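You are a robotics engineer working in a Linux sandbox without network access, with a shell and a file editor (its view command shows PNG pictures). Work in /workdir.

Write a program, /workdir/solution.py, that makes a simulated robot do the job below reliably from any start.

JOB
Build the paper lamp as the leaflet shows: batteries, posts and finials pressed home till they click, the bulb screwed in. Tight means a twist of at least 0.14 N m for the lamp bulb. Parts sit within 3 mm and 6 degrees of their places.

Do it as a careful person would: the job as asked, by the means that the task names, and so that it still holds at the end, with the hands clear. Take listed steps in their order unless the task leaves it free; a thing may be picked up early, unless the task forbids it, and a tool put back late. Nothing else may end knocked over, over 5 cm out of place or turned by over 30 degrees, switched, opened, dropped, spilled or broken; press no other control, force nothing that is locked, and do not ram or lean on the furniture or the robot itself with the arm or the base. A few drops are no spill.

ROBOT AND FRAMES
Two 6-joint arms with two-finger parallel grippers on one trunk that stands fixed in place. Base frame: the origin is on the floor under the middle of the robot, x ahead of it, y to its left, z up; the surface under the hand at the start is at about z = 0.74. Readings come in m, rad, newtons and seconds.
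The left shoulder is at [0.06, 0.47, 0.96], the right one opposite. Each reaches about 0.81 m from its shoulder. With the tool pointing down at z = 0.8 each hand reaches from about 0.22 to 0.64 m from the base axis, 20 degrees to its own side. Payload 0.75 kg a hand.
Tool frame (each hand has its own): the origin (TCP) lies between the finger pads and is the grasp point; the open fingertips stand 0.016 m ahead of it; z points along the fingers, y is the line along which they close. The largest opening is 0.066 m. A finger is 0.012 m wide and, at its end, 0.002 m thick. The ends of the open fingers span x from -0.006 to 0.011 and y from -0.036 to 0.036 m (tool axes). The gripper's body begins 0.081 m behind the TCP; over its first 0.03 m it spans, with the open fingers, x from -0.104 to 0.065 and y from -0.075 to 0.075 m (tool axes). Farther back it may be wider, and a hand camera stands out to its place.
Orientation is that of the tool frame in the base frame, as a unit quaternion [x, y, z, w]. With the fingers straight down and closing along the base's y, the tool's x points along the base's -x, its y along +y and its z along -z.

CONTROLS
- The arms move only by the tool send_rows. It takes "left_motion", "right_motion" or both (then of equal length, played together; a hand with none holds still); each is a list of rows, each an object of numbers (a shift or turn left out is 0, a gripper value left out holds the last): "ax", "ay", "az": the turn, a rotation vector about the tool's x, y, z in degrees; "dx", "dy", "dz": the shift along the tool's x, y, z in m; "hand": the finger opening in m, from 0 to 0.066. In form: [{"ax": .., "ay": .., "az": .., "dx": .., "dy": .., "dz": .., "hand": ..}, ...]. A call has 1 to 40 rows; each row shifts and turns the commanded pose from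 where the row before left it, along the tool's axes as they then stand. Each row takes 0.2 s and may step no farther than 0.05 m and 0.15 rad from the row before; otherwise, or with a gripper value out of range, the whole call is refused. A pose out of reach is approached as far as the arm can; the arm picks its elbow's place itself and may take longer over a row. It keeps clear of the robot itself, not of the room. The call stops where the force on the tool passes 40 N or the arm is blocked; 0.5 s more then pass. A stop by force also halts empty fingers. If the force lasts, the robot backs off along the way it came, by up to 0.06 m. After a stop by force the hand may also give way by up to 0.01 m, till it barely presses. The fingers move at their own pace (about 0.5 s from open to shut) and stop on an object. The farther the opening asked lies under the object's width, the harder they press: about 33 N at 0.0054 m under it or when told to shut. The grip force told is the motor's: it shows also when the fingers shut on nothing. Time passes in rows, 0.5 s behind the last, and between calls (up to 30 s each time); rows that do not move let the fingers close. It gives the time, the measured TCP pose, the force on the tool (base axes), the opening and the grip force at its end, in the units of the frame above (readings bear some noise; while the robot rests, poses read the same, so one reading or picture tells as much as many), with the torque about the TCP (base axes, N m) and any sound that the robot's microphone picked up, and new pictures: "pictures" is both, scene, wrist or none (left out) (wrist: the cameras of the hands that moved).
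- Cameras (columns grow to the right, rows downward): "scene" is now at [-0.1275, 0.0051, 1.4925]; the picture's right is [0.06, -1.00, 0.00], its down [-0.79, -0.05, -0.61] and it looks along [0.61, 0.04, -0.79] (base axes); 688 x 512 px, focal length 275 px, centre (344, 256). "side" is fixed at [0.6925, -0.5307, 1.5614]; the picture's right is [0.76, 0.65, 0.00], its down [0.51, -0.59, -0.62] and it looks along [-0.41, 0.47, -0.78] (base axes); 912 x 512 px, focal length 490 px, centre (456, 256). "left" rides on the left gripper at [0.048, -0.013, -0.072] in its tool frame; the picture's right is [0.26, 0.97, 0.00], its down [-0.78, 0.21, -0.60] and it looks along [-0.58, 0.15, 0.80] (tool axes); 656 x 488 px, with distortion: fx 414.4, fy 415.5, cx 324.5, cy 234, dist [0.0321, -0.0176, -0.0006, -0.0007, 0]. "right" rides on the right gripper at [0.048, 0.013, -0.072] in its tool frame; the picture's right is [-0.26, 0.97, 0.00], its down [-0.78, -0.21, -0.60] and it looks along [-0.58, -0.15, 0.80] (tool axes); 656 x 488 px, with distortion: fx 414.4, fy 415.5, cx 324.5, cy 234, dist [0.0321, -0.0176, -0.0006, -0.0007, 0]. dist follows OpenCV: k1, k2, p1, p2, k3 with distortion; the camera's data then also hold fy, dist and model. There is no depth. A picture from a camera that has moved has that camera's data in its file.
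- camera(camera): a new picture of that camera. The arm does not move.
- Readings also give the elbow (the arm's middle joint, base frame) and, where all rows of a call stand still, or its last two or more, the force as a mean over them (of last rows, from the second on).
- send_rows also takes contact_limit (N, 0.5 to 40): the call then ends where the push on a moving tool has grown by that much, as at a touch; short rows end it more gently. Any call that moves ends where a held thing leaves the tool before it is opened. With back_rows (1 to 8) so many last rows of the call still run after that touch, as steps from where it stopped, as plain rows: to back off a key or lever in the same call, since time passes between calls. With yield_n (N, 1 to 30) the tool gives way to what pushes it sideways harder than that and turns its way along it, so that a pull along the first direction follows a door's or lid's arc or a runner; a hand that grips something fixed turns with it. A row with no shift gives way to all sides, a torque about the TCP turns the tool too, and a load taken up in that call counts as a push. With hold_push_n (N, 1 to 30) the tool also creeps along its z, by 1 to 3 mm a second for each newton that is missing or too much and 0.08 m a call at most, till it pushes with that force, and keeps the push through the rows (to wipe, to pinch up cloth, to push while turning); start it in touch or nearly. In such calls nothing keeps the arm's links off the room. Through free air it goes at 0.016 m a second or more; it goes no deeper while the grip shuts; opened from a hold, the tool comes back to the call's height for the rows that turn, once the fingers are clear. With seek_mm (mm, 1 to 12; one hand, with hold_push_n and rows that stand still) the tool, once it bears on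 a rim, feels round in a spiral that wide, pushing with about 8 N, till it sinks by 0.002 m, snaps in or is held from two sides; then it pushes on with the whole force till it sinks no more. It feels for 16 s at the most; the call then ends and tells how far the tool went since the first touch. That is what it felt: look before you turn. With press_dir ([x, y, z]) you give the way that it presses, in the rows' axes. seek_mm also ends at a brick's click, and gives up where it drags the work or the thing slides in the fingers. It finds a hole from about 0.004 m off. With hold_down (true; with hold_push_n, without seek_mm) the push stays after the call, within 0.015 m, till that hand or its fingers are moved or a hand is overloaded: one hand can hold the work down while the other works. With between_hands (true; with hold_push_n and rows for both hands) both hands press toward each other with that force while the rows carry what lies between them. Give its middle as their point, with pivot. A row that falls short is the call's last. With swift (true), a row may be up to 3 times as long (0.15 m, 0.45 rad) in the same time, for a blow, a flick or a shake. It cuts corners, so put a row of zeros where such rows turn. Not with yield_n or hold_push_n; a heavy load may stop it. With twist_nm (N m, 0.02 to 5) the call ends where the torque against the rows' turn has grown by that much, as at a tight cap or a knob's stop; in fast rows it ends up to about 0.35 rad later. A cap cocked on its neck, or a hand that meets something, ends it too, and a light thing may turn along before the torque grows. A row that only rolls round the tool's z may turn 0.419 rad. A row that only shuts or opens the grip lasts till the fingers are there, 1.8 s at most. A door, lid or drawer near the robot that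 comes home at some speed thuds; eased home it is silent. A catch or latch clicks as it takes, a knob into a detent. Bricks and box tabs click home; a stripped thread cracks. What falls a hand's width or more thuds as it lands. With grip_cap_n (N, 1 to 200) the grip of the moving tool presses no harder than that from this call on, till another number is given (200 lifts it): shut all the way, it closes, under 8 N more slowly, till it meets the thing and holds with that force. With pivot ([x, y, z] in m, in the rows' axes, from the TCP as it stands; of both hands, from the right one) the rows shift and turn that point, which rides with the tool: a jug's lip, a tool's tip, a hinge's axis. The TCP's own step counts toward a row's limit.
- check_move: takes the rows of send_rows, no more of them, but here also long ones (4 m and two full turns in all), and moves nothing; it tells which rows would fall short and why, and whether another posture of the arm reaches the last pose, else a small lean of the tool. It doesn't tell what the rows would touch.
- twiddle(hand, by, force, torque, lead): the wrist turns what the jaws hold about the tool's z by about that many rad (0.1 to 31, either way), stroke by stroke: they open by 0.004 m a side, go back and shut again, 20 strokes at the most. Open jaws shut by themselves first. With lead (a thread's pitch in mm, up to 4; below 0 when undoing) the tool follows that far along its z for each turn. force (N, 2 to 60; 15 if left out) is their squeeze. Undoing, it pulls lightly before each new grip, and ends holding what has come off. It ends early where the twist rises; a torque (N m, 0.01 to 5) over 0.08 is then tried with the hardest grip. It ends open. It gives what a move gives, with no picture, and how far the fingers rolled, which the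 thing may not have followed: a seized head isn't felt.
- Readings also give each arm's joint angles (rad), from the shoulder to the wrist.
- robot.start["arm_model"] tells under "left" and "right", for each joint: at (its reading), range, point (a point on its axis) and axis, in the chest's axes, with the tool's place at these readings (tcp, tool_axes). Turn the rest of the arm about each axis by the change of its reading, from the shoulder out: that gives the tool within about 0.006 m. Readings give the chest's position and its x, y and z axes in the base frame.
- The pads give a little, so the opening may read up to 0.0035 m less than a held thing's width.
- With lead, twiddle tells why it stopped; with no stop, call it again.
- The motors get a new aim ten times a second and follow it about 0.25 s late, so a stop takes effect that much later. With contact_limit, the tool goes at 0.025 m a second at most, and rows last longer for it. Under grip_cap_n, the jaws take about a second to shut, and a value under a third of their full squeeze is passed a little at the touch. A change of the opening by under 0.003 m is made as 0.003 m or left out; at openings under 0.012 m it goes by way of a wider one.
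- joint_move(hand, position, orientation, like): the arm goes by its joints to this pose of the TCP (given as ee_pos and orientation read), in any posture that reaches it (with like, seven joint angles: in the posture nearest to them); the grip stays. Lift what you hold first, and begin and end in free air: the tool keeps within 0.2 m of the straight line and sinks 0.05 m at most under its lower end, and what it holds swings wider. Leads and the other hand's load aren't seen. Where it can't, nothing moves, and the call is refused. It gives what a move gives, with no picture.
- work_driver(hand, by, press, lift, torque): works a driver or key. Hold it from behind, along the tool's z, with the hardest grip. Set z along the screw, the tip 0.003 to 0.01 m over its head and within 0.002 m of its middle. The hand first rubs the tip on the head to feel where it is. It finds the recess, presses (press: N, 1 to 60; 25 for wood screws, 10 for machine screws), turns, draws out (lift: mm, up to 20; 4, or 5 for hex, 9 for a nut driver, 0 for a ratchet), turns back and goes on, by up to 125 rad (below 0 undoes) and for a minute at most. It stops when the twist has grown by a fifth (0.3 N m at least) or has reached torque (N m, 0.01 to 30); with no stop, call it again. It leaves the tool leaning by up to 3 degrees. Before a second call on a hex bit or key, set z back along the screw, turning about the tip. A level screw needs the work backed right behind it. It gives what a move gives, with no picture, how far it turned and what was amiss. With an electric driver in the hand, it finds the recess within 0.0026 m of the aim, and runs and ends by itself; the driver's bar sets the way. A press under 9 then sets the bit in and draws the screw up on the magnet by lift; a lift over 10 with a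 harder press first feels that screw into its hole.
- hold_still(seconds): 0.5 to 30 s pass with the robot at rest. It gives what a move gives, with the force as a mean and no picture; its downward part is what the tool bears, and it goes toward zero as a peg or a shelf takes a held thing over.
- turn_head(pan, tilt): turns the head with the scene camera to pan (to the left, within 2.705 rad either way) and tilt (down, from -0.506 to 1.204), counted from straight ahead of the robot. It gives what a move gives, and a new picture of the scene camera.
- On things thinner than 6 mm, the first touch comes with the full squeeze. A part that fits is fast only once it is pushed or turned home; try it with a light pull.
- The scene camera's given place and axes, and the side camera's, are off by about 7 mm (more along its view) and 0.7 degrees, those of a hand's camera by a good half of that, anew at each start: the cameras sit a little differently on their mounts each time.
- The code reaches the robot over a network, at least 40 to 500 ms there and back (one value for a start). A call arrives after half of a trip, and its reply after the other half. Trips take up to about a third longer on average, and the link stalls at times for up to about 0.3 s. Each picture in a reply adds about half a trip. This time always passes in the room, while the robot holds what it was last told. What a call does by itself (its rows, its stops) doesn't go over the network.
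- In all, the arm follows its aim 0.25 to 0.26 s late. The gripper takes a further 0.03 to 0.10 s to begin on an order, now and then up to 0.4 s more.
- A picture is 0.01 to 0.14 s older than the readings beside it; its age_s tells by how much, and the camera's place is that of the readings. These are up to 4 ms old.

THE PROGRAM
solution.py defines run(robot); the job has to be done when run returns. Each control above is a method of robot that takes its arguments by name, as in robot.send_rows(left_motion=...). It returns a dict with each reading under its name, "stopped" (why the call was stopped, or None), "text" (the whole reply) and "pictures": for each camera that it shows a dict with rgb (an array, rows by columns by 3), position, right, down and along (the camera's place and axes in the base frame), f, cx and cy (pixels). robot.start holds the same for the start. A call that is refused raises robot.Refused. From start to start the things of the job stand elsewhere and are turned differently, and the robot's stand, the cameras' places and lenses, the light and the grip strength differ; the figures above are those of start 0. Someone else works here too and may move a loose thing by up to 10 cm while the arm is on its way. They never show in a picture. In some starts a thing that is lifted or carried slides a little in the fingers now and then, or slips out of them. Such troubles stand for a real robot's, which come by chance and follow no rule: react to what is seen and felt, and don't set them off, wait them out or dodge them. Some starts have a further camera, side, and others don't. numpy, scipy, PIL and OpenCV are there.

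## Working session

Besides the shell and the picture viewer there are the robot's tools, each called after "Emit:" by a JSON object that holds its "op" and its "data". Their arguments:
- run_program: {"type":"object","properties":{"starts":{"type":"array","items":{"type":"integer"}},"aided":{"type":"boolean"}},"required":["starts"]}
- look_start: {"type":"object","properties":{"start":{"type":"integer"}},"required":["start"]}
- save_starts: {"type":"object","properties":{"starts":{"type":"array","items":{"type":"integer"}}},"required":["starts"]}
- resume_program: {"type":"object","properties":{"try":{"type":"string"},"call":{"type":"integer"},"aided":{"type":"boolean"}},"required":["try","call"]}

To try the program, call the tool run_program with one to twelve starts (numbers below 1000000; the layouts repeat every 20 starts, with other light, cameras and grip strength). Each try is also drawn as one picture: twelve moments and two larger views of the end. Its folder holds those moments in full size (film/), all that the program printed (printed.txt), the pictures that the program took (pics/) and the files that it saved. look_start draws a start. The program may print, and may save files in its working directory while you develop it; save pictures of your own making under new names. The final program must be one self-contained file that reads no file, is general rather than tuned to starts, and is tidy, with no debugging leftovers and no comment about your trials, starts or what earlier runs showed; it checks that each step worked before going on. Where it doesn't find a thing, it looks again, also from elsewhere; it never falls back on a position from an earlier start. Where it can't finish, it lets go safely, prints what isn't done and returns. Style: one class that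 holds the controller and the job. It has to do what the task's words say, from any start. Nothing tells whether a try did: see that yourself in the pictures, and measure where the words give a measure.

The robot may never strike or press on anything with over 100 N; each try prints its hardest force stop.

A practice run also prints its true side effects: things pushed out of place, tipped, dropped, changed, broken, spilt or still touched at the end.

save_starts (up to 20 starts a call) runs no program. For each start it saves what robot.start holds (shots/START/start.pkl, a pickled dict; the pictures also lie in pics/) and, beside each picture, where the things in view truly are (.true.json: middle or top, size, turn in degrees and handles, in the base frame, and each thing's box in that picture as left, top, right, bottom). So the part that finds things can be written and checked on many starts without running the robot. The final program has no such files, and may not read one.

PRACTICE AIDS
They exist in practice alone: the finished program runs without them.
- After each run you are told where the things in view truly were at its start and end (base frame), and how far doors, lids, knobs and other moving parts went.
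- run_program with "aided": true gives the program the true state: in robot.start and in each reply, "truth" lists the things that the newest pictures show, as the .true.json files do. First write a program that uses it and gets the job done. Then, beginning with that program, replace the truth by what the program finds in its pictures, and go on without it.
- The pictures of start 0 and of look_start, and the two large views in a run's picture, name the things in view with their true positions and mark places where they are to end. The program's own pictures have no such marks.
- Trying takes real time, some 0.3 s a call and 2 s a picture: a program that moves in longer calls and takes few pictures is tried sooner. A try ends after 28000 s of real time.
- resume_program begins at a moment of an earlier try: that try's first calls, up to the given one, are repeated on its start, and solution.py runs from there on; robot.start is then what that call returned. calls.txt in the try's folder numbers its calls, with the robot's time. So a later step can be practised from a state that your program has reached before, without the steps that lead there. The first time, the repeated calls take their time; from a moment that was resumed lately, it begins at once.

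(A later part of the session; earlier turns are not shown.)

```bash
cd /workdir && cat src/core.py
```

```text
# ---------------------------------------------------------------- the controller and the job

TABLE_HEIGHT = 0.749
ROOT, ZERO, FLEX, WOBBLE = slice(0, 6), slice(6, 12), slice(12, 15), slice(15, 21)
WOBBLE_SIGMAS = np.array([0.0005] * 3 + [0.002] * 3)
FIT_FLOOR = np.array([0.0001] * 3 + [0.0007] * 3)
SURVEY = [(-0.03, 0.05, 0.33, 0.7, 1.0), (0, 0, 0.25, 1.5, 0.9), (0, 0, 0.25, 0.0, 0.8), (-0.15, 0, 0.28, 0.4, 1.3),
          (-0.15, 0.25, 0.33, 0.0, 1.45), (-0.02, 0.25, 0.3, -0.5, 1.1), (-0.02, 0.33, 0.3, 1.0, 1.1)]
MEETING_PLACES = [(x, y, z) for x in (-0.16, -0.08) for y in (-0.06, 0.04) for z in (0.08, 0.16, 0.24)]
PARKED = np.array([0.75, -0.45, 1.75, 0.0, 1.65, 0.4])


class Trouble(Exception):
    """A step could not be done as planned."""


def camera_pose(picture):
    u, _, vt = np.linalg.svd(np.array([picture['right'], picture['down'], picture['along']]).T)
    return pose(u @ vt, picture['position'])


class LampBuilder:
    def __init__(self, robot):
        self.robot = robot
        self.rng = np.random.default_rng(0)
        self.covariance = np.zeros((0, 0))
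        self.frames = []
        self.stand = shift(-0.5, 0, -TABLE_HEIGHT)
        self.arms = self.left, self.right = [self.make_arm(name) for name in SIDE]
        self.fixtures = [node(model=GROUND), node(model=HOLDERS)]
        self.parts = []
        self.clicked = False
        self.take_readings(robot.start)

    # ------------------------------------------------------------ what is known, and how well

    def enlist(self, covariance):
        """Makes room in the filter for further unknowns and tells where they are."""
        slot = len(self.covariance) + np.arange(len(covariance))
        self.covariance = np.pad(self.covariance, (0, len(slot)))
        self.covariance[np.ix_(slot, slot)] = covariance
        return slot

    def doubt(self, frame, covariance):
        """Forgets how well the place of a frame was known."""
        if frame.slot is None:
            frame.slot = self.enlist(covariance)
            self.frames.append(frame)
        self.covariance[frame.slot] = self.covariance[:, frame.slot] = 0
        self.covariance[np.ix_(frame.slot, frame.slot)] = covariance + 1e-10 * np.eye(6)

    def loosen(self, frame, covariance):
        """Allows for a frame having moved a little."""
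        self.covariance[np.ix_(frame.slot, frame.slot)] += covariance

    def make_arm(self, name):
        start, side = self.robot.start, SIDE[name]
        build = start['arm_model'][name]
        shoulder = shift(*np.add(start['chest position'], build['point'][1]))
        read = pose(Rotation.from_quat(start[name + '_orientation']).as_matrix(), start[name + '_ee_pos'])
        read[:3, :3] = forward(side, np.delete(build['at'], 2))[:3, :3]
        mount = inverse(read) @ camera_pose(start['pictures'][name])
        tool = node(model=GRIPPER)
        arm = Record(name=name, side=side, shoulder=shoulder, mount=mount, tool=tool, camera=node(mount.copy(), tool),
                     fingers=[node(parent=tool, model=one) for one in FINGERS], errors=np.zeros(21), held=None, course=[],
                     joints=np.delete(build['at'], 2), aim=np.delete(build['at'], 2), sag=SAG, width=OPEN)
        arm.slot = self.enlist(variances([0.014, 0.014, 0.005], [0.008, 0.008, 0.012], [0.018, 0.01, 0.01, 0.04, 0.025, 0.03],
                                         [0.003, 0.01, 0.01], WOBBLE_SIGMAS))
        self.doubt(arm.camera, variances([0.0035] * 3, [0.006] * 3))
        return arm

    def root(self, arm):
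        return self.stand @ arm.shoulder @ nudge(arm.errors[ROOT])

    def joint_errors(self, arm, q):
        return arm.errors[ZERO] + np.r_[0, 0, arm.errors[FLEX] * weight_torques(arm.side, q), 0]

    def tool_at(self, arm, q):
        """Where the tool truly is when the joints read so."""
        return self.root(arm) @ forward(arm.side, q + self.joint_errors(arm, q)) @ nudge(arm.errors[WOBBLE])

    def joints_for(self, arm, T):
        """What the joints read when the tool truly is there."""
        true = backward(arm.side, inverse(self.root(arm)) @ T @ inverse(nudge(arm.errors[WOBBLE])))
        read = true - self.joint_errors(arm, true - arm.errors[ZERO])
        return read if true[2] > ELBOW_OFFSET + 0.05 else np.r_[read[:2], 0, read[3:]]

    def set_joints(self, arm, q):
        """Takes a new reading of the joints; what was learnt of the tool's small local error fades with the way."""
        kept = np.exp(-np.abs(q - arm.joints).max() / 0.5 - 0.02)
        slot = arm.slot[WOBBLE]
        arm.errors[WOBBLE] *= kept
        self.covariance[slot] *= kept
        self.covariance[:, slot] *= kept
        self.covariance[slot, slot] += (1 - kept ** 2) * WOBBLE_SIGMAS ** 2
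        arm.joints = q
        arm.tool.T = self.tool_at(arm, q)

    def take_readings(self, reply):
        for arm in self.arms:
            q = np.delete(reply[arm.name + '_joint angles'], 2)
            miss = reply[arm.name + '_ee_pos'] - (arm.shoulder @ forward(arm.side, q))[:3, 3]
            J = jacobian(arm.side, q)[:3]
            self.set_joints(arm, q + J.T @ np.linalg.solve(J @ J.T + 0.003 * np.eye(3), miss))
            arm.width = reply[arm.name + '_grip_width']
            for side, one in zip((-1, 1), arm.fingers):
                one.T = shift(0, side * arm.width / 2, 0)

    def sensitivity(self, free):
        """How a step of each of these frames follows from the filter's unknowns."""
        G = np.zeros((6 * len(free), len(self.covariance)))
        for k, frame in enumerate(free):
            rows = G[6 * k:6 * k + 6]
            arm = next((arm for arm in self.arms if arm.tool is frame), None)
            if arm is None:
                rows[:, frame.slot] = np.eye(6)
                continue
            q = arm.joints + self.joint_errors(arm, arm.joints)
            T = forward(arm.side, q)
            J = adjoint(pose(T[:3, :3].T)) @ jacobian(arm.side, q)
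            rows[:, arm.slot] = np.c_[adjoint(inverse(T)), J, J[:, 2:5] * weight_torques(arm.side, q), np.eye(6)]
        return G

    def uncertainty(self, free):
        G = self.sensitivity(free)
        return G @ self.covariance @ G.T

    def absorb(self, free, start, posterior):
        """Takes a fit of the free frames, begun at these poses, into the filter."""
        G = self.sensitivity(free)
        prior, unit = G @ self.covariance @ G.T, np.eye(len(G))
        step = np.concatenate([offset(T, frame.T) for T, frame in zip(start, free)])
        information = np.linalg.inv(posterior) - np.linalg.inv(prior)
        floor = np.linalg.inv(unit + information * np.tile(FIT_FLOOR, len(free)) ** 2)
        gain = self.covariance @ G.T @ np.linalg.inv(unit + floor @ information @ prior) @ floor
        change = gain @ np.linalg.solve(posterior, step)
        self.covariance -= gain @ information @ G @ self.covariance
        self.covariance = (self.covariance + self.covariance.T) / 2
        for T, frame in zip(start, free):
            frame.T = T
        for frame in self.frames:
            frame.T = frame.T @ nudge(change[frame.slot])
        for arm in self.arms:
            arm.errors += change[arm.slot]
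            arm.tool.T = self.tool_at(arm, arm.joints)

    def holder(self, part):
        return next((arm for arm in self.arms if arm.held is part), None)

    def add_part(self, kind, T, covariance):
        part = node(T, model=kind)
        part.done = False
        self.doubt(part, covariance)
        self.parts.append(part)
        return part

    # ------------------------------------------------------------ seeing

    def bodies(self):
        return self.fixtures + self.parts + [body for arm in self.arms for body in (arm.tool, *arm.fingers)]

    def snap(self, arm):
        picture = self.robot.camera(camera=arm.name)['pictures'][arm.name]
        self.set_joints(arm, backward(arm.side, inverse(arm.shoulder) @ camera_pose(picture) @ inverse(arm.mount)))
        view = make_view(picture, arm.camera)
        view.arm = arm
        return view

    def scene(self, view, traced):
        return view, [body for body in self.bodies() if body is not view.arm.tool], traced

    def refit(self, scenes, free, sought=(), least=0.4, reaches=(6, 4, 2.5)):
        """Fits the free frames to the scenes, and keeps the fit if the pictures bear it out.

        Each of sought is a frame that may be far off, with the bodies by which it is found."""
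        start, covariance = [frame.T.copy() for frame in free], self.uncertainty(free)
        for frame, marks in sought:
            sights = [edges(view, shown, [body for body in shown if marks(body)]) for view, shown, _ in scenes]
            search(sights, [frame], self.uncertainty([frame]), self.rng)
        result = fit(scenes, free, start, covariance, reaches)
        result.good = support(result)[0] > least
        if result.good:
            self.absorb(free, start, result.covariance)
        else:
            for T, frame in zip(start, free):
                frame.T = T
        return result

    def register(self, views, focus=()):
        """Improves the places of the hands and the parts by these views; those in focus may be far off."""
        landmarks = self.fixtures + [part for part in self.parts if not self.holder(part) and not among(part, focus)]
        sought = [(view.arm.tool, lambda body: among(body, landmarks)) for view in views
                  if np.diag(self.uncertainty([view.arm.tool]))[3:].max() > 0.006 ** 2]
        sought += [(part, lambda body, part=part: body is part) for part in focus]
        scenes = [self.scene(view, self.fixtures + self.parts + self.other(view.arm).fingers) for view in views]
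        return self.refit(scenes, [arm.tool for arm in self.arms] + [view.camera for view in views] + self.parts, sought)

    def measure_mount(self, arm):
        """Finds how the camera sits on the hand from the outlines of the fingers at several openings."""
        scenes = []
        for width in (0.02, 0.04, OPEN):
            self.send(arm, [{'hand': width}])
            fingers = [node(one.T, arm.tool, one.model) for one in arm.fingers]
            scenes.append((self.snap(arm), fingers, fingers))
        for _ in range(4):
            result = self.refit(scenes, [arm.camera], [(arm.camera, lambda body: True)], 0.7, (10, 6, 4, 2.5))
            if result.good:
                break
        return result

    def resting_doubt(self, kind, T, across, turn):
        """The covariance of a part that rests on something level."""
        heart = pose(at=apply(T, kind.heart))
        A = adjoint(inverse(T) @ heart)
        return A @ variances(across, across, 0.001, 0.04, 0.04, turn) @ A.T

    def wanted(self):
        return [kind for kind, count in STOCK if sum(part.model is kind for part in self.parts) < count]

    def discover(self, view):
        """Seeks the missing parts in patches of their colour that the model does not explain."""
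        _, bodies, _ = self.scene(view, [])
        grid = np.stack(np.meshgrid(*(np.arange(1.0, n - 1, 3) for n in view.size)), -1)
        material = cast(view, bodies, grid.reshape(-1, 2))[1].reshape(grid.shape[:2])
        if (material == MATERIAL['mat']).sum() < 300:
            return
        view.balance = np.median(sample(view.tone, grid)[material == MATERIAL['mat']], 0)
        likely = unlikeness(view, grid).argmin(-1)
        C = placed(view.camera)
        for kind in self.wanted():
            mask = (likely == MATERIAL[kind.colour]) & np.isin(material, (MATERIAL['mat'], MATERIAL['table']))
            mask = cv2.morphologyEx(mask.astype(np.uint8), cv2.MORPH_OPEN, np.ones((2, 2), np.uint8), anchor=(0, 0))
            _, _, stats, middles = cv2.connectedComponentsWithStats(mask)
            for area, middle in sorted(zip(stats[1:, 4], middles[1:] * 3 + 2.5), key=lambda patch: -patch[0])[:8]:
                ray = C[:3, :3] @ np.r_[(middle - view.centre) / view.f, 1]
                depth = (0.01 - C[2, 3]) / min(ray[2], -1e-6)
                spot = C[:3, 3] + depth * ray
                in_bounds = -0.3 < spot[0] < 0.14 and -0.52 < spot[1] < 0.45
                if in_bounds and 0.25 < area * (3 * depth / view.f[0]) ** 2 / kind.area < 2.5 and among(kind, self.wanted()):
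                    self.identify(view, kind, ray)

    def identify(self, view, kind, ray):
        """Tries a part in each way of resting on this line of sight, and enters the one that fits the picture."""
        _, bodies, _ = self.scene(view, [])
        eye = placed(view.camera)[:3, 3]
        spot = eye + ray * (0.01 - eye[2]) / ray[2]
        ground = 0.0 if -0.24 < spot[0] < 0.1 and abs(spot[1]) < 0.41 else TABLE_TOP
        patch = surround(view, bodies, spot, kind.radius + 0.012)
        best, most = None, 0.0
        for R, height, turns in kind.rests:
            heart = eye + ray * (ground + height - eye[2]) / ray[2]

            def trial(x):
                return node(pose(rz(x[2]) @ R, heart + [x[0], x[1], 0]) @ shift(*-np.array(kind.heart)), model=kind)

            def gain(x):
                return explains(patch, trial(x))[0]

            x = np.array([0, 0, max(turns, key=lambda turn: gain((0, 0, turn)))], float)
            x, gained = climb(gain, x, np.array([0.004, 0.004, 0.16 * (len(turns) > 1)]))
            if gained > most:
                best, most = trial(x), gained
        if best is None:
            return
        start, covariance = best.T.copy(), self.resting_doubt(kind, best.T, 0.003, 0.1) + 1e-9 * np.eye(6)
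        share, _ = support(fit([(view, bodies + [best], [best])], [best], [start], covariance))
        gained, shown, whole = explains(patch, best)
        self.note('identify', kind.name, best.T[:3, 3], best.T[:3, 2], share, gained / max(shown, 1e-9), shown / max(whole, 1e-9))
        if share > 0.62 and shown > 0.8 * whole and gained > 0.45 * shown:
            self.add_part(kind, best.T, self.resting_doubt(kind, best.T, 0.0015, 0.05))

    def forget(self, part):
        self.parts = [other for other in self.parts if other is not part]

    def look(self, *arms, focus=()):
        return self.register([self.snap(arm) for arm in arms], focus)

    def scan(self, arm):
        """Looks for the missing parts."""
        result = self.look(arm)
        if result.good and self.wanted():
            self.discover(result.sights[0].view)

    def note(self, *things):
        pass

    def locate_kit(self):
        """Finds the kit in the head camera's picture, and so the robot's place in the kit's frame."""
        picture = self.robot.camera(camera='scene')['pictures']['scene']
        kit = node(shift(0.5, 0, TABLE_HEIGHT))
        view = make_view(picture, node(camera_pose(picture)))
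        layout = [node(T, kit, kind) for kind, T in [(GROUND, pose()), (HOLDERS, pose())] + LAYOUT]
        hands = [node(inverse(self.stand) @ placed(body), None, body.model) for body in self.bodies()[2:]]
        seen = edges(view, layout, layout)
        pick = self.rng.choice(np.flatnonzero(seen.differs), 300)
        points = np.array([apply(layout[body].T, point) for body, point in zip(seen.body[pick], seen.local[pick])])
        places = np.stack(np.meshgrid(np.arange(0.3, 0.71, 0.012), np.arange(-0.25, 0.25, 0.012), TABLE_HEIGHT), -1).reshape(-1, 3)
        tone, trials = cv2.GaussianBlur(view.tone, (0, 0), 1.5), []
        for turn in np.arange(-0.45, 0.46, 0.05):
            uv = pixels(view, apply(inverse(view.camera.T), places[:, None] + points @ rz(turn).T))
            scores = contrast(tone, uv, seen, pick, 3).mean(1)
            trials.append((scores.max(), pose(rz(turn), places[scores.argmax()])))
        kit.T = max(trials, key=lambda trial: trial[0])[1]
        free, start = [kit, view.camera], [kit.T.copy(), view.camera.T.copy()]
        covariance = variances([0.02, 0.02, 0.005, 1e-4, 1e-4, 0.05], [0.005, 0.005, 0.008], [0.01] * 3)
        search([edges(view, layout + hands, layout)], free, covariance, self.rng)
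        result = fit([(view, layout + hands, layout)], free, start, covariance, reaches=(3, 2.5, 2))
        self.stand = inverse(kit.T)
        for kind, T in LAYOUT:
            self.add_part(kind, T.copy(), variances(kind.play))
        self.base = self.parts[0]
        for arm in self.arms:
            arm.tool.T = self.tool_at(arm, arm.joints)
        return result

    # ------------------------------------------------------------ moving

    def play(self, arm, path, width=None, rest=0, force=0.0, free=True, **options):
        """Sends the arm through these joint readings, aiming past each by what the joints' friction takes.

        The force (one for all, or one for each step) is pressed straight down with. In free air the miss is learnt."""
        aim, anchor, lag, rows = arm.aim, arm.joints, arm.aim - arm.joints, []
        moved_joints = np.zeros(6, bool)
        for q, push in zip(path, np.broadcast_to(force, len(path))):
            load = -push * jacobian(arm.side, q)[2] / STIFFNESS
            going = np.abs(q - anchor) > 0.0004
            lag = np.where(going, arm.sag + np.sign(q - anchor) * DEAD_BAND, lag if push == 0 else arm.sag + load.clip(-DEAD_BAND, DEAD_BAND))
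            anchor, moved_joints = np.where(going, q, anchor), moved_joints | going
            rows += rows_between(arm.side, aim, anchor + lag + load)
            aim = anchor + lag + load
        rows += [{} for _ in range(rest)]
        if width is not None:
            rows[0]['hand'] = float(width)
        arm.aim = aim
        reply = self.send(arm, rows, **options)
        if free and not reply['stopped']:
            arm.sag = SAG + np.clip(arm.sag - SAG + (anchor - arm.joints) * moved_joints, -0.018, 0.018)
        return reply

    def send(self, arm, rows, **options):
        for first in range(0, len(rows), 40):
            reply = self.robot.send_rows(**{arm.name + '_motion': rows[first:first + 40]}, pictures='none', **options)
            self.take_readings(reply)
            self.clicked |= 'snap' in reply['text'] or 'click' in reply['text']
            if reply['stopped'] or 'is now the measured one' in reply['text']:
                arm.aim = arm.joints
                break
        return reply

    def relax(self, arm):
        """Takes all push off the arm, so that it neither presses nor creeps."""
        aim, arm.aim = arm.aim, arm.joints + arm.sag
        self.send(arm, rows_between(arm.side, aim, arm.aim))

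    def line(self, arm, start, goal, step=0.01):
        """Joint readings along a straight way of the tool, or None if the arm cannot follow it."""
        turn, way = offset(start, goal)[3:], goal[:3, 3] - start[:3, 3]
        count = int(max(np.linalg.norm(way), 0.12 * np.linalg.norm(turn)) / step + 1)
        path = np.array([self.joints_for(arm, pose(start[:3, :3] @ expm(turn * t), start[:3, 3] + way * t))
                         for t in np.linspace(0, 1, count + 1)])
        if min(map(slack, path[1:])) < -0.04 or np.abs(np.diff(path, axis=0)).max() > 0.6:
            return None
        return path[1:]

    def glide(self, arm, goal, step=0.01, **options):
        path = self.line(arm, arm.tool.T, goal, step)
        if path is None:
            raise Trouble('a straight way is out of reach')
        return self.play(arm, path, **options)

    def settle(self, arm, goal, point=(0, 0, 0), tolerance=(0.0007, 0.0007, 0.002), tries=4):
        """Moves the tool till the given point of it is near enough to its goal."""
        for _ in range(tries):
            self.glide(arm, goal, rest=1)
            if np.linalg.norm((apply(goal, point) - apply(arm.tool.T, point)) / tolerance) < 1:
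                break

    def surroundings(self, arm, without=(), other_arm=True):
        other = self.other(arm)
        things = [(placed(body), body.model.boxes) for body in self.fixtures + self.parts
                  if not among(body, without) and body is not arm.held and (other_arm or body is not other.held)]
        things.append((LEAFLET, [box(0.02, 0, 0.18, 0.04, 0.5, 0.4)]))
        if other_arm:
            for T, q in [(other.tool.T, other.joints)] + [(T, self.joints_for(other, T)) for T in other.course]:
                things += hand_boxes(T, other.width)
                things += [(pose(at=middle), [box(0, 0, 0, 0.1, 0.1, 0.1, 0.05)]) for middle in self.forearm(other, q)]
        return obstacles(things)

    def other(self, arm):
        return self.left if arm is self.right else self.right

    def forearm(self, arm, q):
        points = apply(self.root(arm), chain(arm.side, q + arm.errors[ZERO])[1])
        return np.linspace(points[2], points[3], 7)

    def skin(self, arm, width=None):
        """Spheres on the fingers and on what they hold, in the tool's frame."""
        spheres = [fingers_skin(arm.width if width is None else width)]
        if arm.held is not None:
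            spheres.append(moved(arm.held.T, shell(arm.held.model.boxes, 0.012)))
        return np.vstack(spheres)

    def clearance(self, arm, q, things, skin, T=None):
        T = self.tool_at(arm, q) if T is None else T
        return min(gap(moved(T, skin), things), gap(moved(T, GRIPPER_SKIN), things),
                   gap(np.c_[self.forearm(arm, q), np.full(7, 0.04)], things))

    def route(self, arm, goal, things, skin):
        """Joint readings that lead clear of things to the goal, closer together where the way is narrow."""
        start = arm.joints
        ends = [(self.tool_at(arm, q)[:3, 3], self.clearance(arm, q, things, skin)) for q in (start, goal)]

        def leg(a, b, margin):
            span = max(np.linalg.norm(jacobian(arm.side, q)[:3] @ (b - a)) + 0.12 * np.abs(b - a)[3:].sum() for q in (a, b))
            span = max(span, 0.33 * np.linalg.norm(offset(forward(arm.side, a), forward(arm.side, b))[3:]), 1e-6)
            path, t, room = [], 0.0, self.clearance(arm, a, things, skin)
            while t < 1:
                t = min(t + np.clip(0.9 * room, 0.006, 0.045) / span, 1.0)
                path.append(a + t * (b - a))
                T = self.tool_at(arm, path[-1])
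                room = self.clearance(arm, path[-1], things, skin, T)
                if room < min(margin, *(0.8 * least - 0.001 + 0.1 * np.linalg.norm(T[:3, 3] - at) for at, least in ends)):
                    return None
            return path

        def raised(q, height):
            T = shift(0, 0, height) @ self.tool_at(arm, q)
            inward = (self.root(arm)[:3, 3] - T[:3, 3]) * [1, 1, 0]
            options = (self.joints_for(arm, shift(*(k * inward)) @ T) for k in (0, 0.03, 0.07, 0.12, 0.2))
            return next((via for via in options if slack(via) > 0), q)

        def follow(corners, margin):
            path = []
            for a, b in zip(corners, corners[1:]):
                steps = leg(a, b, margin)
                if steps is None:
                    return None
                path += steps + steps[-1:]
            return path[:-1]

        def detours(margin):
            yield [start, goal]
            for height in (0.03, 0.06, 0.1, 0.15, 0.2):
                a, b = raised(start, height), raised(goal, height)
                yield from ([start, b, goal], [start, a, goal], [start, a, b, goal])
            trees = [[start]], [[goal]]
            for turn in range(160):
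                tree, facing = trees[turn % 2], trees[1 - turn % 2]
                way = tree[int(len(tree) * self.rng.random() ** 0.5)]
                via = raised(way[-1], self.rng.uniform(0, 0.06))
                via = via + self.rng.uniform(0, 0.6) * (PARKED - via) + self.rng.normal(0, 0.3 * self.rng.random(), 6)
                if slack(via) > 0 and leg(way[-1], via, margin):
                    tree.append(way + [via])
                    rest = min(facing, key=lambda other: np.abs(other[-1] - via)[:3].sum())
                    if leg(via, rest[-1], margin):
                        yield (tree[-1] + rest[::-1])[::-1 if turn % 2 else 1]

        paths = (follow(corners, margin) for margin in (0.025, 0.01) for corners in detours(margin))
        return next((path for path in paths if path is not None), None)

    def travel(self, arm, goal, width=None):
        """Takes the arm through free air to these joint readings, with the other arm out of the way if need be."""
        skin = self.skin(arm) if width is None else np.vstack([self.skin(arm), self.skin(arm, width)])
        things, other = self.surroundings(arm), self.other(arm)
        blocked = self.clearance(arm, goal, things, skin) < min(
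            0.012, self.clearance(arm, goal, self.surroundings(arm, other_arm=False), skin) - 1e-6)
        path = None if blocked else self.route(arm, goal, things, skin)
        if path is None and not other.course and np.abs(other.joints - PARKED).max() > 0.1 and goal is not PARKED:
            self.travel(other, PARKED)
            path = self.route(arm, goal, self.surroundings(arm), skin)
        if path is None:
            raise Trouble('no free way for the arm')
        return self.play(arm, path, width)

    def vantage(self, arm, points, distance, liking, without=()):
        """Joint readings from which the arm's camera sees these points, in the direction that is liked best."""
        target, options = np.mean(points, 0), []
        for heading, pitch, roll, farther in self.rng.uniform((-np.pi, 0.05, -np.pi, 0), (np.pi, 1.55, np.pi, 1), (500, 4)):
            axes = rz(heading) @ ry(np.pi / 2 + pitch) @ rz(roll)
            T = pose(axes, target - distance * (1 + farther ** 2) * axes[:, 2]) @ inverse(arm.camera.T)
            options.append((liking(axes[:, 2]) - 0.6 * farther ** 2, T))
        options += [(liking(along), pose(T[:3, :3], target - distance * along - T[:3, :3] @ arm.camera.T[:3, 3]))
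                    for T in [arm.tool.T] for along in [placed(arm.camera)[:3, 2]]]
        options = [(merit, T, self.joints_for(arm, T)) for merit, T in options]
        options = [(merit - 0.06 * np.abs(q - arm.joints).sum(), T, q) for merit, T, q in options if slack(q) > 0.06]
        things, skin, best = self.surroundings(arm, other_arm=bool(self.other(arm).course)), self.skin(arm, OPEN), None
        bodies = [body for body in self.bodies() if not rides_on(body, arm.tool) and not among(body, without)]
        for merit, T, q in sorted(options, key=lambda option: -option[0]):
            if best is not None and merit < best[0]:
                break
            if self.clearance(arm, q, things, skin) > 0.025:
                view = Record(camera=node(T @ arm.camera.T), f=np.full(2, 400.0), centre=np.full(2, 240.0), size=np.full(2, 480))
                ahead = apply(inverse(view.camera.T), points)
                merit -= 3 * np.mean(cast(view, bodies, pixels(view, ahead))[0] < ahead[:, 2] - 0.004)
                if best is None or merit > best[0]:
                    best = merit, q
        if best is None:
            raise Trouble('no place to look from')
        return best[1]
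```

```bash
cd /workdir && cat src/model.py src/dev.py src/draw.py src/exp8.py tools/dry.py
```

```text
# The kit's frame has its origin under the middle of the base, on top of the mat; x points away from the robot.
def box(x, y, z, sx, sy, sz, rounding=0.0):
    """A rounded box for keeping clear of: its middle, its inner half sizes and its rounding."""
    return [x, y, z, sx / 2 - rounding, sy / 2 - rounding, sz / 2 - rounding, rounding]


def model(name, solids, boxes, rests=(), **traits):
    return Record(**vars(shape(solids)), name=name, boxes=np.array(boxes), rests=rests, **traits)


CORNERS = np.array([(1, 1), (1, -1), (-1, 1), (-1, -1)])
FLUSH = 0.0001
POST_STANDS = [(-0.155, 0.15 + 0.065 * k) for k in range(4)]
PANEL_STANDS = [(-0.16, -0.15 - 0.06 * k) for k in range(4)]
RINGS = [(-0.155, 0.07, 0.013, 0.0075, 0.012), (-0.155, 0.015, 0.013, 0.0075, 0.012), (-0.155, -0.06, 0.015, 0.0072, 0.014)]
RAILS = [(0.0, 0.178), (0.0, 0.262)]
TABLE_TOP, BASE_TOP, SOCKET_TOP, PITCH = -0.004, 0.03, 0.045, 0.06
WELLS = [(0.038, 0.018), (0.038, -0.018)]
LYING, ALL_WAYS = ry(np.pi / 2), np.arange(24) * np.pi / 12
LEAFLET = pose(ry(0.45), (0.125, 0, 0))

GROUND = model('ground', [
    block(0.2, 0, 0.93, 1.1, -0.03, TABLE_TOP, 'table', traced=False),
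    block(-0.07, 0, 0.34, 0.82, -0.014, 0, 'mat', spacing=0.004137),
], [box(0.2, 0, -0.1 + TABLE_TOP, 1.1, 1.6, 0.2), box(-0.07, 0, -0.05, 0.34, 0.82, 0.1), box(0, 0.6, 0.04, 0.5, 0.3, 0.1)])

HOLDERS = model('holders', [
    *(block(x, y, 0.032, 0.032, -0.002, 0.018, 'pine') for x, y in POST_STANDS),
    *(block(x, y, 0.12, 0.016, -0.002, 0.02, 'pine') for x, y in PANEL_STANDS),
    *(block(x, y, 0.16, 0.01, -0.002, 0.012, 'pine') for x, y in RAILS),
    *(lathe(x, y, [(outer, -0.002), (outer, top)], 'pine') for x, y, outer, _, top in RINGS),
    *(lathe(x, y, [(inner, 0), (inner, top + FLUSH)], 'hole') for x, y, _, inner, top in RINGS),
], [*(box(x, y, 0.009, 0.032, 0.032, 0.018) for x, y in POST_STANDS),
    *(box(x, y, 0.01, 0.12, 0.016, 0.02) for x, y in PANEL_STANDS),
    *(box(x, y, 0.006, 0.16, 0.01, 0.012) for x, y in RAILS),
    *(box(x, y, 0, a * outer, b * outer, 2 * top, 0.003) for x, y, outer, _, top in RINGS for a, b in ((2, 1.2), (1.2, 2)))])

BASE = model('base', [
    block(0, 0, 0.152, 0.152, 0, BASE_TOP, 'wood'),
    block(0, 0, 0.162, 0.162, 0, 0.009, 'wood'),
    *(block(x, y, 0.0126, 0.0126, 0.02, BASE_TOP + FLUSH, 'hole') for x, y in CORNERS * PITCH),
    *(lathe(x, y, [(0.0074, 0.02), (0.0074, BASE_TOP + FLUSH)], 'hole') for x, y in WELLS),
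    lathe(0, 0, [(0.013, 0.02), (0.013, SOCKET_TOP)], 'white'),
    lathe(0, 0, [(0.0071, 0.02), (0.0071, SOCKET_TOP + FLUSH)], 'steel'),
    block(0.0223, 0, 0.0095, 0.05, 0.02, BASE_TOP + FLUSH, 'label'),
], [box(0, 0, 0.015, 0.152, 0.152, 0.03), box(0, 0, 0.0045, 0.162, 0.162, 0.009), box(0, 0, 0.03, 0.026, 0.026, 0.03, 0.004)],
    play=[0.001, 0.001, 0.0001, 0.0005, 0.0005, 0.005])


def rail(a, b):
    """One of the four rails that form a post's grooves, which flare at the top."""
    return loft([rectangle(a * inner, a * 0.01, b * inner, b * 0.01, z)
                 for inner, z in ((0.0028, 0.017), (0.0028, 0.14), (0.005, 0.151))], 'wood')


POST = model('post', [
    loft([rectangle(-half, half, -half, half, z) for half, z in ((0.0045, 0.0005), (0.006, 0.0025), (0.006, 0.018))], 'wood'),
    *(rail(a, b) for a, b in CORNERS),
    block(0, 0, 0.01, 0.01, 0.017, 0.151, 'wood'),
    lathe(0, 0, [(0.0039, 0.15), (0.0039, 0.1715), (0.002, 0.175)], 'wood', sides=16),
], [box(0, 0, 0.009, 0.012, 0.012, 0.018), box(0, 0, 0.084, 0.02, 0.02, 0.134), box(0, 0, 0.16, 0.008, 0.008, 0.03, 0.004)],
    play=[0.0003, 0.0003, 0.0003, 0.01, 0.01, 0.01])

PANEL = model('panel', [
    *(block(a * 0.0495, 0, 0.009, 0.005, 0, 0.134, 'wood') for a in (-1, 1)),
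    *(block(0, 0, 0.104, 0.005, z, z + 0.0065, 'wood') for z in (0, 0.1275)),
    block(0, 0, 0.1, 0.002, 0.004, 0.13, 'paper', traced=False),
], [box(0, 0, 0.067, 0.108, 0.005, 0.134)], play=[0.001, 0.0005, 0.0003, 0.02, 0.001, 0.004])

BARS = [(0.0607, 0, 0.0306, 0.152), (-0.0607, 0, 0.0306, 0.152), (0, 0.0607, 0.152, 0.0306), (0, -0.0607, 0.152, 0.0306)]
FRAME = model('frame', [
    *(block(*bar, 0, 0.012, 'wood') for bar in BARS),
    *(lathe(x, y, [(0.0047, 0.006), (0.0047, 0.012 + FLUSH)], 'hole', sides=16) for x, y in CORNERS * PITCH),
], [box(x, y, 0.006, sx, sy, 0.012) for x, y, sx, sy in BARS], play=[0.002, 0.002, 0.0002, 0.001, 0.001, 0.01])


BATTERY = model('battery', [
    lathe(0, 0, [(0.0068, 0), (0.0068, 0.0357)], 'green'),
    lathe(0, 0, [(0.0068, 0.0357), (0.0068, 0.0488)], 'copper'),
], [box(0, 0, 0.025, 0.014, 0.014, 0.05, 0.005)],
    colour='green', heart=(0, 0, 0.0185), area=0.0005, radius=0.032,
    rests=[(LYING, 0.007, ALL_WAYS), (np.eye(3), 0.0185, [0])])

BULB = model('bulb', [
    lathe(0, 0, [(0.0062, 0.001), (0.0062, 0.0136)], 'steel'),
    lathe(0, 0, [(0.0075, 0.0136), (0.0188, 0.0397), (0.0202, 0.046), (0.0196, 0.0578), (0.0139, 0.0658), (0.004, 0.07)], 'white'),
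], [box(0, 0, 0.05, 0.04, 0.04, 0.04, 0.02), box(0, 0, 0.032, 0.03, 0.03, 0.03, 0.015), box(0, 0, 0.012, 0.014, 0.014, 0.024, 0.005)],
    colour='white', heart=(0, 0, 0.045), area=0.0015, radius=0.045,
    rests=[(ry(1.274), 0.0185, ALL_WAYS), (LYING, 0.02, ALL_WAYS), (np.eye(3), 0.046, [0])])

FINIAL = model('finial', [
    lathe(0, 0, [(0.0088, 0), (0.0088, 0.018), (0.006, 0.0212)], 'brass'),
], [box(0, 0, 0.0105, 0.018, 0.018, 0.021, 0.006)],
    colour='brass', heart=(0, 0, 0.01), area=0.00035, radius=0.014,
    rests=[(np.eye(3), 0.01, [0]), (LYING, 0.009, ALL_WAYS)])

ROOF = model('roof', [
    block(0, 0, 0.088, 0.088, 0, 0.008, 'wood', traced=False),
    loft([rectangle(-half, half, -half, half, z) for half, z in ((0.049, 0.0078), (0.049, 0.0102), (0.016, 0.023))], 'wood'),
    lathe(0, 0, [(0.0079, 0.022), (0.0079, 0.041)], 'brass'),
    lathe(0, 0, [(0.0079, 0.04), (0.0099, 0.0418), (0.0099, 0.0424), (0.008, 0.044)], 'brass'),
], [box(0, 0, 0.006, 0.098, 0.098, 0.012), box(0, 0, 0.009, 0.075, 0.075, 0.018), box(0, 0, 0.012, 0.048, 0.048, 0.024),
    box(0, 0, 0.034, 0.018, 0.018, 0.02, 0.006)],
    colour='wood', heart=(0, 0, 0.012), area=0.008, radius=0.07,
    rests=[(np.eye(3), 0.012, ALL_WAYS / 4)])


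STOCK = [(ROOF, 1), (BULB, 1), (BATTERY, 2), (FINIAL, 4)]
LAYOUT = [(BASE, pose()), (FRAME, shift(0, 0.22, 0.012)), *((POST, shift(x, y, 0.001)) for x, y in POST_STANDS),
          *((PANEL, pose(rx(-0.04), (x, y - 0.0005, 0))) for x, y in PANEL_STANDS)]


def finger(side):
    """A finger in the tool's frame, when the hand is shut."""
    def section(x0, x1, y0, y1, z):
        return rectangle(x0, x1, side * y0, side * y1, z)
    tip, middle = (-0.0015, 0.0086, 0.0, 0.002, 0.0159), (-0.016, 0.0167, 0.004, 0.0198, -0.025)
    root = [(-0.017, 0.0177, 0.0035, 0.0208, -0.0249), (-0.029, 0.034, 0.003, 0.021, -0.06), (-0.029, 0.034, 0.003, 0.021, -0.08)]
    return model('finger', [loft([section(*tip), section(*middle)], 'finger', spacing=0.00113),
                            loft([section(*ring) for ring in root], 'finger', traced=False)],
                 [box(0.0025, side * 0.003, 0.01, 0.014, 0.006, 0.012), box(0.002, side * 0.007, -0.003, 0.023, 0.011, 0.014),
                  box(0.0005, side * 0.011, -0.018, 0.032, 0.016, 0.016), box(0.001, side * 0.013, -0.054, 0.056, 0.02, 0.056, 0.004)])


FINGERS = [finger(-1), finger(1)]
GRIPPER_BOXES = [box(0.002, 0, -0.097, 0.064, 0.15, 0.034), box(-0.083, 0, -0.115, 0.046, 0.046, 0.046, 0.008),
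                 box(-0.045, 0, -0.125, 0.05, 0.036, 0.03), box(0, 0, -0.165, 0.07, 0.07, 0.14, 0.025),
                 box(0.048, 0, -0.081, 0.036, 0.052, 0.03, 0.008)]
GRIPPER = model('gripper', [block(x, y, 2 * (a + r), 2 * (b + r), z - c - r, z + c + r, 'finger', traced=False)
                            for x, y, z, a, b, c, r in GRIPPER_BOXES], GRIPPER_BOXES)


# ---------------------------------------------------------------- keeping clear

def shell(boxes, spacing, margin=0.0):
    """Spheres (x, y, z, radius) that cover the skin of rounded boxes."""
    spheres = []
    for *middle, a, b, c, rounding in boxes:
        halves = np.array([a, b, c])
        counts = np.where(halves < 0.25 * spacing, 1, np.ceil(2 * halves / spacing) + 1).astype(int)
        grid = np.stack(np.meshgrid(*(np.linspace(-1, 1, n) * (n > 1) for n in counts)), -1).reshape(-1, 3)
        grid = grid[((np.abs(grid) == 1) | (counts == 1)).any(1)]
        spheres.append(np.c_[middle + grid * halves, np.full(len(grid), rounding + (halves * (counts == 1)).max() + margin)])
    return np.vstack(spheres)


def finger_skin():
    """Points on the finger that lies toward the tool's y, when the hand is shut."""
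    sections = np.array([(-0.075, -0.024, 0.028, 0.003, 0.022), (-0.05, -0.028, 0.032, 0.003, 0.022),
                         (-0.025, -0.016, 0.0175, 0.004, 0.02), (0.016, -0.002, 0.009, 0.0, 0.0025)])
    points = []
    for z in (0.016, 0.011, 0.006, 0.0, -0.007, -0.015, -0.025, -0.037, -0.05, -0.065):
        x0, x1, y0, y1 = (np.interp(z, sections[:, 0], column) for column in sections[:, 1:].T)
        points += [(x, y, z, 0.0) for x in np.linspace(x0, x1, 3 if z > -0.02 else 5) for y in (y0, y1)]
    return np.array(points)


FINGER_SKIN, GRIPPER_SKIN = finger_skin(), shell(GRIPPER_BOXES, 0.019, margin=0.004)


def fingers_skin(width):
    one = FINGER_SKIN + [0, width / 2, 0, 0]
    return np.vstack([one, one * [1, -1, 1, 1]])


def hand_boxes(T, width):
    return [(T, GRIPPER.boxes)] + [(T @ shift(0, side * width / 2, 0), one.boxes) for side, one in zip((-1, 1), FINGERS)]


def moved(T, spheres):
    return np.c_[apply(T, spheres[:, :3]), spheres[:, 3]]


def obstacles(placements):
    """Gathers pairs of a pose and its boxes for quick measuring."""
    axes = np.concatenate([np.tile(T[:3, :3], (len(boxes), 1, 1)) for T, boxes in placements])
    middle = np.vstack([apply(T, np.asarray(boxes)[:, :3]) for T, boxes in placements])
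    sizes = np.vstack([np.asarray(boxes)[:, 3:] for _, boxes in placements])
    extent = np.einsum('mij,mj->mi', np.abs(axes), sizes[:, :3]) + sizes[:, 3:]
    return Record(axes=axes, origin=np.einsum('mi,mij->mj', middle, axes), half=sizes[:, :3], rounding=sizes[:, 3],
                  low=middle - extent, high=middle + extent)


def gap(spheres, things, enough=0.05):
    """The least distance between the spheres and the obstacles, up to what is enough."""
    centres, radii = spheres[:, :3], spheres[:, 3:]
    near = ((things.low < (centres + radii).max(0) + enough) & (things.high > (centres - radii).min(0) - enough)).all(1)
    if not near.any():
        return enough
    out = np.abs(centres @ things.axes[near] - things.origin[near, None]) - things.half[near, None]
    x, y, z = out.transpose(2, 0, 1)
    outside = np.sqrt(np.maximum(x, 0) ** 2 + np.maximum(y, 0) ** 2 + np.maximum(z, 0) ** 2)
    distance = outside + np.minimum(np.maximum(np.maximum(x, y), z), 0) - things.rounding[near, None] - radii.T
    return min(distance.min(), enough)
import sys, time, pickle, os, traceback
cv2.setNumThreads(1)
np.set_printoptions(precision=4,suppress=True,linewidth=220)
def fmt(x):
    if isinstance(x,(float,np.floating)): return f'{x:.4g}'
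    if isinstance(x,np.ndarray): return np.array2string(x,precision=4,separator=' ')
    return str(x)
class Dev(LampBuilder):
    def __init__(self,robot):
        self.out=open('dev.txt','w',buffering=1); self.log=[]; self.clock=0; self.calls=0; self.shot=0; self.t0=time.time(); self.overlays=True
        super().__init__(robot)
    def note(self,*a): print(f'[{self.calls} {self.clock:.0f}]',*map(fmt,a),file=self.out)
    def snap(self,arm):
        self.calls+=1; return super().snap(arm)
    def locate_kit(self):
        self.calls+=1; r=super().locate_kit(); self.note('kit',inverse(self.stand)[:3,3],support(r)[0]); return r
    def send(self,arm,rows,**o):
        q0=arm.joints.copy(); aim=arm.aim.copy()
        r=super().send(arm,rows,**o); self.calls+=(len(rows)+39)//40; self.clock=r['clock']; self.reply=r
        self.log.append(dict(h=arm.name,q0=q0,aim0=aim,rows=rows,q=arm.joints.copy(),o=o,T=arm.tool.T.copy(),r={k:v for k,v in r.items() if k!='pictures'}))
        extra=[l for l in r['text'].split('\n') if not l.startswith(('left_','right_','chest','head','clock','left joints','right joints'))]
        extra=[l for l in extra if l.strip()]
        if extra or r["stopped"]: self.note('REPLY',arm.name,r['stopped'],'|'.join(extra))
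        return r
    def measure_mount(self,arm):
        r=super().measure_mount(arm); self.note('mount',arm.name,support(r)[0],(offset(arm.mount,arm.camera.T)*1e3).round(1)); return r
    def register(self,views,focus=()):
        T0=[v.arm.tool.T.copy() for v in views]; F0=[p.T.copy() for p in focus]
        r=super().register(views,focus); self.shot+=1
        self.note('see',self.shot,*[f'{v.arm.name} {(offset(T,v.arm.tool.T)*1e3).round(1)}' for v,T in zip(views,T0)],np.round(support(r),2),*[f'{p.model.name} {np.round(support(r,[p]),2)} {(offset(T,p.T)*1e3).round(1)}' for p,T in zip(focus,F0)])
        if self.overlays:
            for seen in r.sights: cv2.imwrite(f'see{self.shot:03d}_{seen.view.arm.name}.jpg',draw(seen,1.5),[1,88])
        self.log.append(dict(shot=self.shot,views=[dict(call=self.calls-len(views)+i+1,h=v.arm.name,C=placed(v.camera),bodies=[(b.model.name,placed(b)) for b in self.bodies()]) for i,v in enumerate(views)]))
        return r
    def state(self,arm,tag,goal=None):
        r=self.reply; h=arm.name
        self.note(tag,h,'at',(arm.tool.T[:3,3]*1e3).round(1),*([] if goal is None else ['miss',((arm.tool.T[:3,3]-goal[:3,3])*1e3).round(1),(logm(arm.tool.T[:3,:3]@goal[:3,:3].T)*1e3).round(0)]),'F',r[h+'_force'],'T',r[h+'_wrist_torque'],'w',r[h+'_grip_width'],r[h+'_grip_force'])
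    def save(self):
        import resource
        self.note('cpu',time.process_time(),'real',time.time()-self.t0,'MB',resource.getrusage(0).ru_maxrss//1024)
        pickle.dump(self.log,open('log.pkl','wb'))
    def checkpoint(self,name):
        d={k:v for k,v in vars(self).items() if k not in('robot','out','log')}
        models={id(m):k for k,m in globals().items() if isinstance(m,Record) and hasattr(m,'boxes')}; models.update({id(m):f'FINGERS[{i}]' for i,m in enumerate(FINGERS)})
        class P(pickle.Pickler):
            def persistent_id(s,o): return models.get(id(o))
        with open(f'state_{name}.pkl','wb') as f: P(f).dump(d)
        self.note('CHECKPOINT',name,'call',self.calls)
    @classmethod
    def restore(cls,robot,path):
        class U(pickle.Unpickler):
            def persistent_load(s,k): return eval(k)
        self=cls.__new__(cls); vars(self).update(U(open(path,'rb')).load())
        self.robot=robot; self.out=open('dev.txt','w',buffering=1); self.log=[]; self.t0=time.time()
        return self
def guarded(b,f):
    try: f(b)
    except Exception: b.note(traceback.format_exc()); print(traceback.format_exc()[-300:])
    b.save()
def draw(seen,scale=1,rot=True,gamma=0.7):
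    im=(255*(seen.view.rgb[...,::-1]/255.)**gamma).astype('u1').copy()
    im=cv2.resize(im,None,fx=scale,fy=scale,interpolation=cv2.INTER_CUBIC if scale>1 else cv2.INTER_AREA)
    uv,_=project(seen,[]); good=getattr(seen,'good',np.zeros(len(uv)))
    for (u,v),g,d in zip((uv+0.5)*scale-0.5,good,seen.differs):
        c=((0,255,0) if d else (255,255,0)) if g>0.3 else ((0,0,255) if d else (255,0,255))
        iu,iv=int(round(u)),int(round(v))
        if 0<=iu<im.shape[1]-1 and 0<=iv<im.shape[0]-1: im[iv:iv+1+(scale>1.2),iu:iu+1+(scale>1.2)]=c
    return im[::-1,::-1].copy() if rot else im
def sheet(ims,cols,name='/workdir/v/a.png',labels=None):
    H=max(i.shape[0] for i in ims);W=max(i.shape[1] for i in ims)
    ims=[cv2.copyMakeBorder(i,0,H-i.shape[0],0,W-i.shape[1],0) for i in ims]
    for im,l in zip(ims,labels or []): cv2.putText(im,str(l),(5,18),0,0.55,(0,255,255),2)
    while len(ims)%cols: ims.append(np.zeros_like(ims[0]))
    cv2.imwrite(name,np.vstack([np.hstack(ims[i:i+cols]) for i in range(0,len(ims),cols)]))
START=int(os.getcwd().split('start')[-1])
def exp(b):
    b.survey()
    if len(sys.argv)>3: b.draw_base((float(sys.argv[3]),float(sys.argv[4])))
    for kind in (BATTERY,BULB,POST,PANEL,FRAME,FINIAL,ROOF):
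        for k in range(len(kind.seats)): b.install(kind,k)
def run(robot): guarded(Dev(robot),exp)
# kinematic dry run from the true places: dry.py START [NCHARS] [dx dy]
import pickle,sys,os,json,glob
K=int(sys.argv[1]); d='/tmp/dry/start'+sys.argv[1]; os.makedirs(d,exist_ok=True); os.chdir(d)
exec(compile(open('/workdir/solution.py').read(),'/workdir/solution.py','exec'))
class Fake:
    class Refused(Exception): pass
    def __init__(s,k):
        s.start=pickle.load(open(f'/workdir/shots/{k}/start.pkl','rb')); s.r={k:v for k,v in s.start.items() if k not in('pictures','arm_model')}; s.r['text']=''
        s.sh={h:shift(0.06,-SIDE[h]*0.47,0.96) for h in SIDE}; s.T={h:forward(SIDE[h],np.delete(s.start[h+'_joint angles'],2)) for h in SIDE}
    def camera(s,camera): return {'pictures':{camera:s.start['pictures'][camera]}}
    def send_rows(s,left_motion=None,right_motion=None,**k):
        for h,rows in(('left',left_motion),('right',right_motion)):
            for r in rows or []:
                d=np.array([r.get(k,0) for k in('dx','dy','dz','ax','ay','az')],float); d[3:]=np.radians(d[3:]); s.T[h]=s.T[h]@nudge(d); s.r['clock']+=0.2
                if 'hand' in r: s.r[h+'_grip_width']=r['hand'] or s.kind.width
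            s.r[h+'_ee_pos']=(s.sh[h]@s.T[h])[:3,3]; s.r[h+'_joint angles']=np.insert(backward(SIDE[h],s.T[h]),2,0)
        s.r['clock']+=0.7
        return dict(s.r)
DEAD_BAND*=0; SAG*=0; STIFFNESS*=1e6
def look(s,*a,**k): s.robot.r['clock']+=0.3*len(a); s.pics=getattr(s,'pics',0)+len(a); s.clicked=True; return Record(good=True)
Dev.look=look; Dev.borne_out=lambda *a:True
og=Dev.grasp
def grasp(s,arm,part,grip): s.robot.kind=part.model; return og(s,arm,part,grip)
Dev.grasp=grasp
def survey(s):
    th={}
    for f in glob.glob(f'/workdir/shots/{K}/pics/*.true.json'):
        for t in json.load(open(f))['things']: th[t['name'],tuple(t['centre'])]=t
    fr=[t for t in th.values() if t['name']=='top frame'][0]['centre']; s.stand=shift(-fr[0],0.22-fr[1],-TABLE_HEIGHT)
    for kind,T in LAYOUT: s.add_part(kind,T.copy(),variances(kind.play))
    s.base=s.parts[0]
    for t in th.values():
        kind={'lamp roof':ROOF,'lamp bulb':BULB,'lamp battery':BATTERY,'brass finial':FINIAL}.get(t['name'])
        if kind:
            yaw=np.radians(t['yaw']); rng=np.random.default_rng(K+len(s.parts)+int(os.environ.get('SEED',0))*100)
            for i in range(50):
                R=rz(yaw if t['tilt']<5 else yaw+rng.choice([-1,1])*np.pi/2 if kind is BATTERY else rng.uniform(0,7))@ry(np.radians(t['tilt']))
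                T=pose(R,apply(s.stand,t['centre']))@shift(0,0,-t['size'][2]/2)
                if gap(moved(T,shell(kind.boxes,0.01)),s.without_ground(s.surroundings(s.left,other_arm=False)))>0: break
            s.add_part(kind,T,np.eye(6)*1e-6)
    if s.wanted(): s.add_part(FINIAL,pose(rz(K)@LYING,(0.07,-0.43,0.005)) if K in(3,7,9,14) else shift(0.07,-0.33,0),np.eye(6)*1e-6)
    for arm in s.arms: arm.tool.T=s.tool_at(arm,arm.joints)
    for arm in s.arms: s.park(arm)
Dev.survey=survey
on=Dev.note
Dev.note=lambda s,*a: on(s,*a) if a[0] not in('misfit','closed','at part','pressed') else None
DRY=True
run(Fake(K))
print(open('dev.txt').read()[-int(sys.argv[2]):])
```

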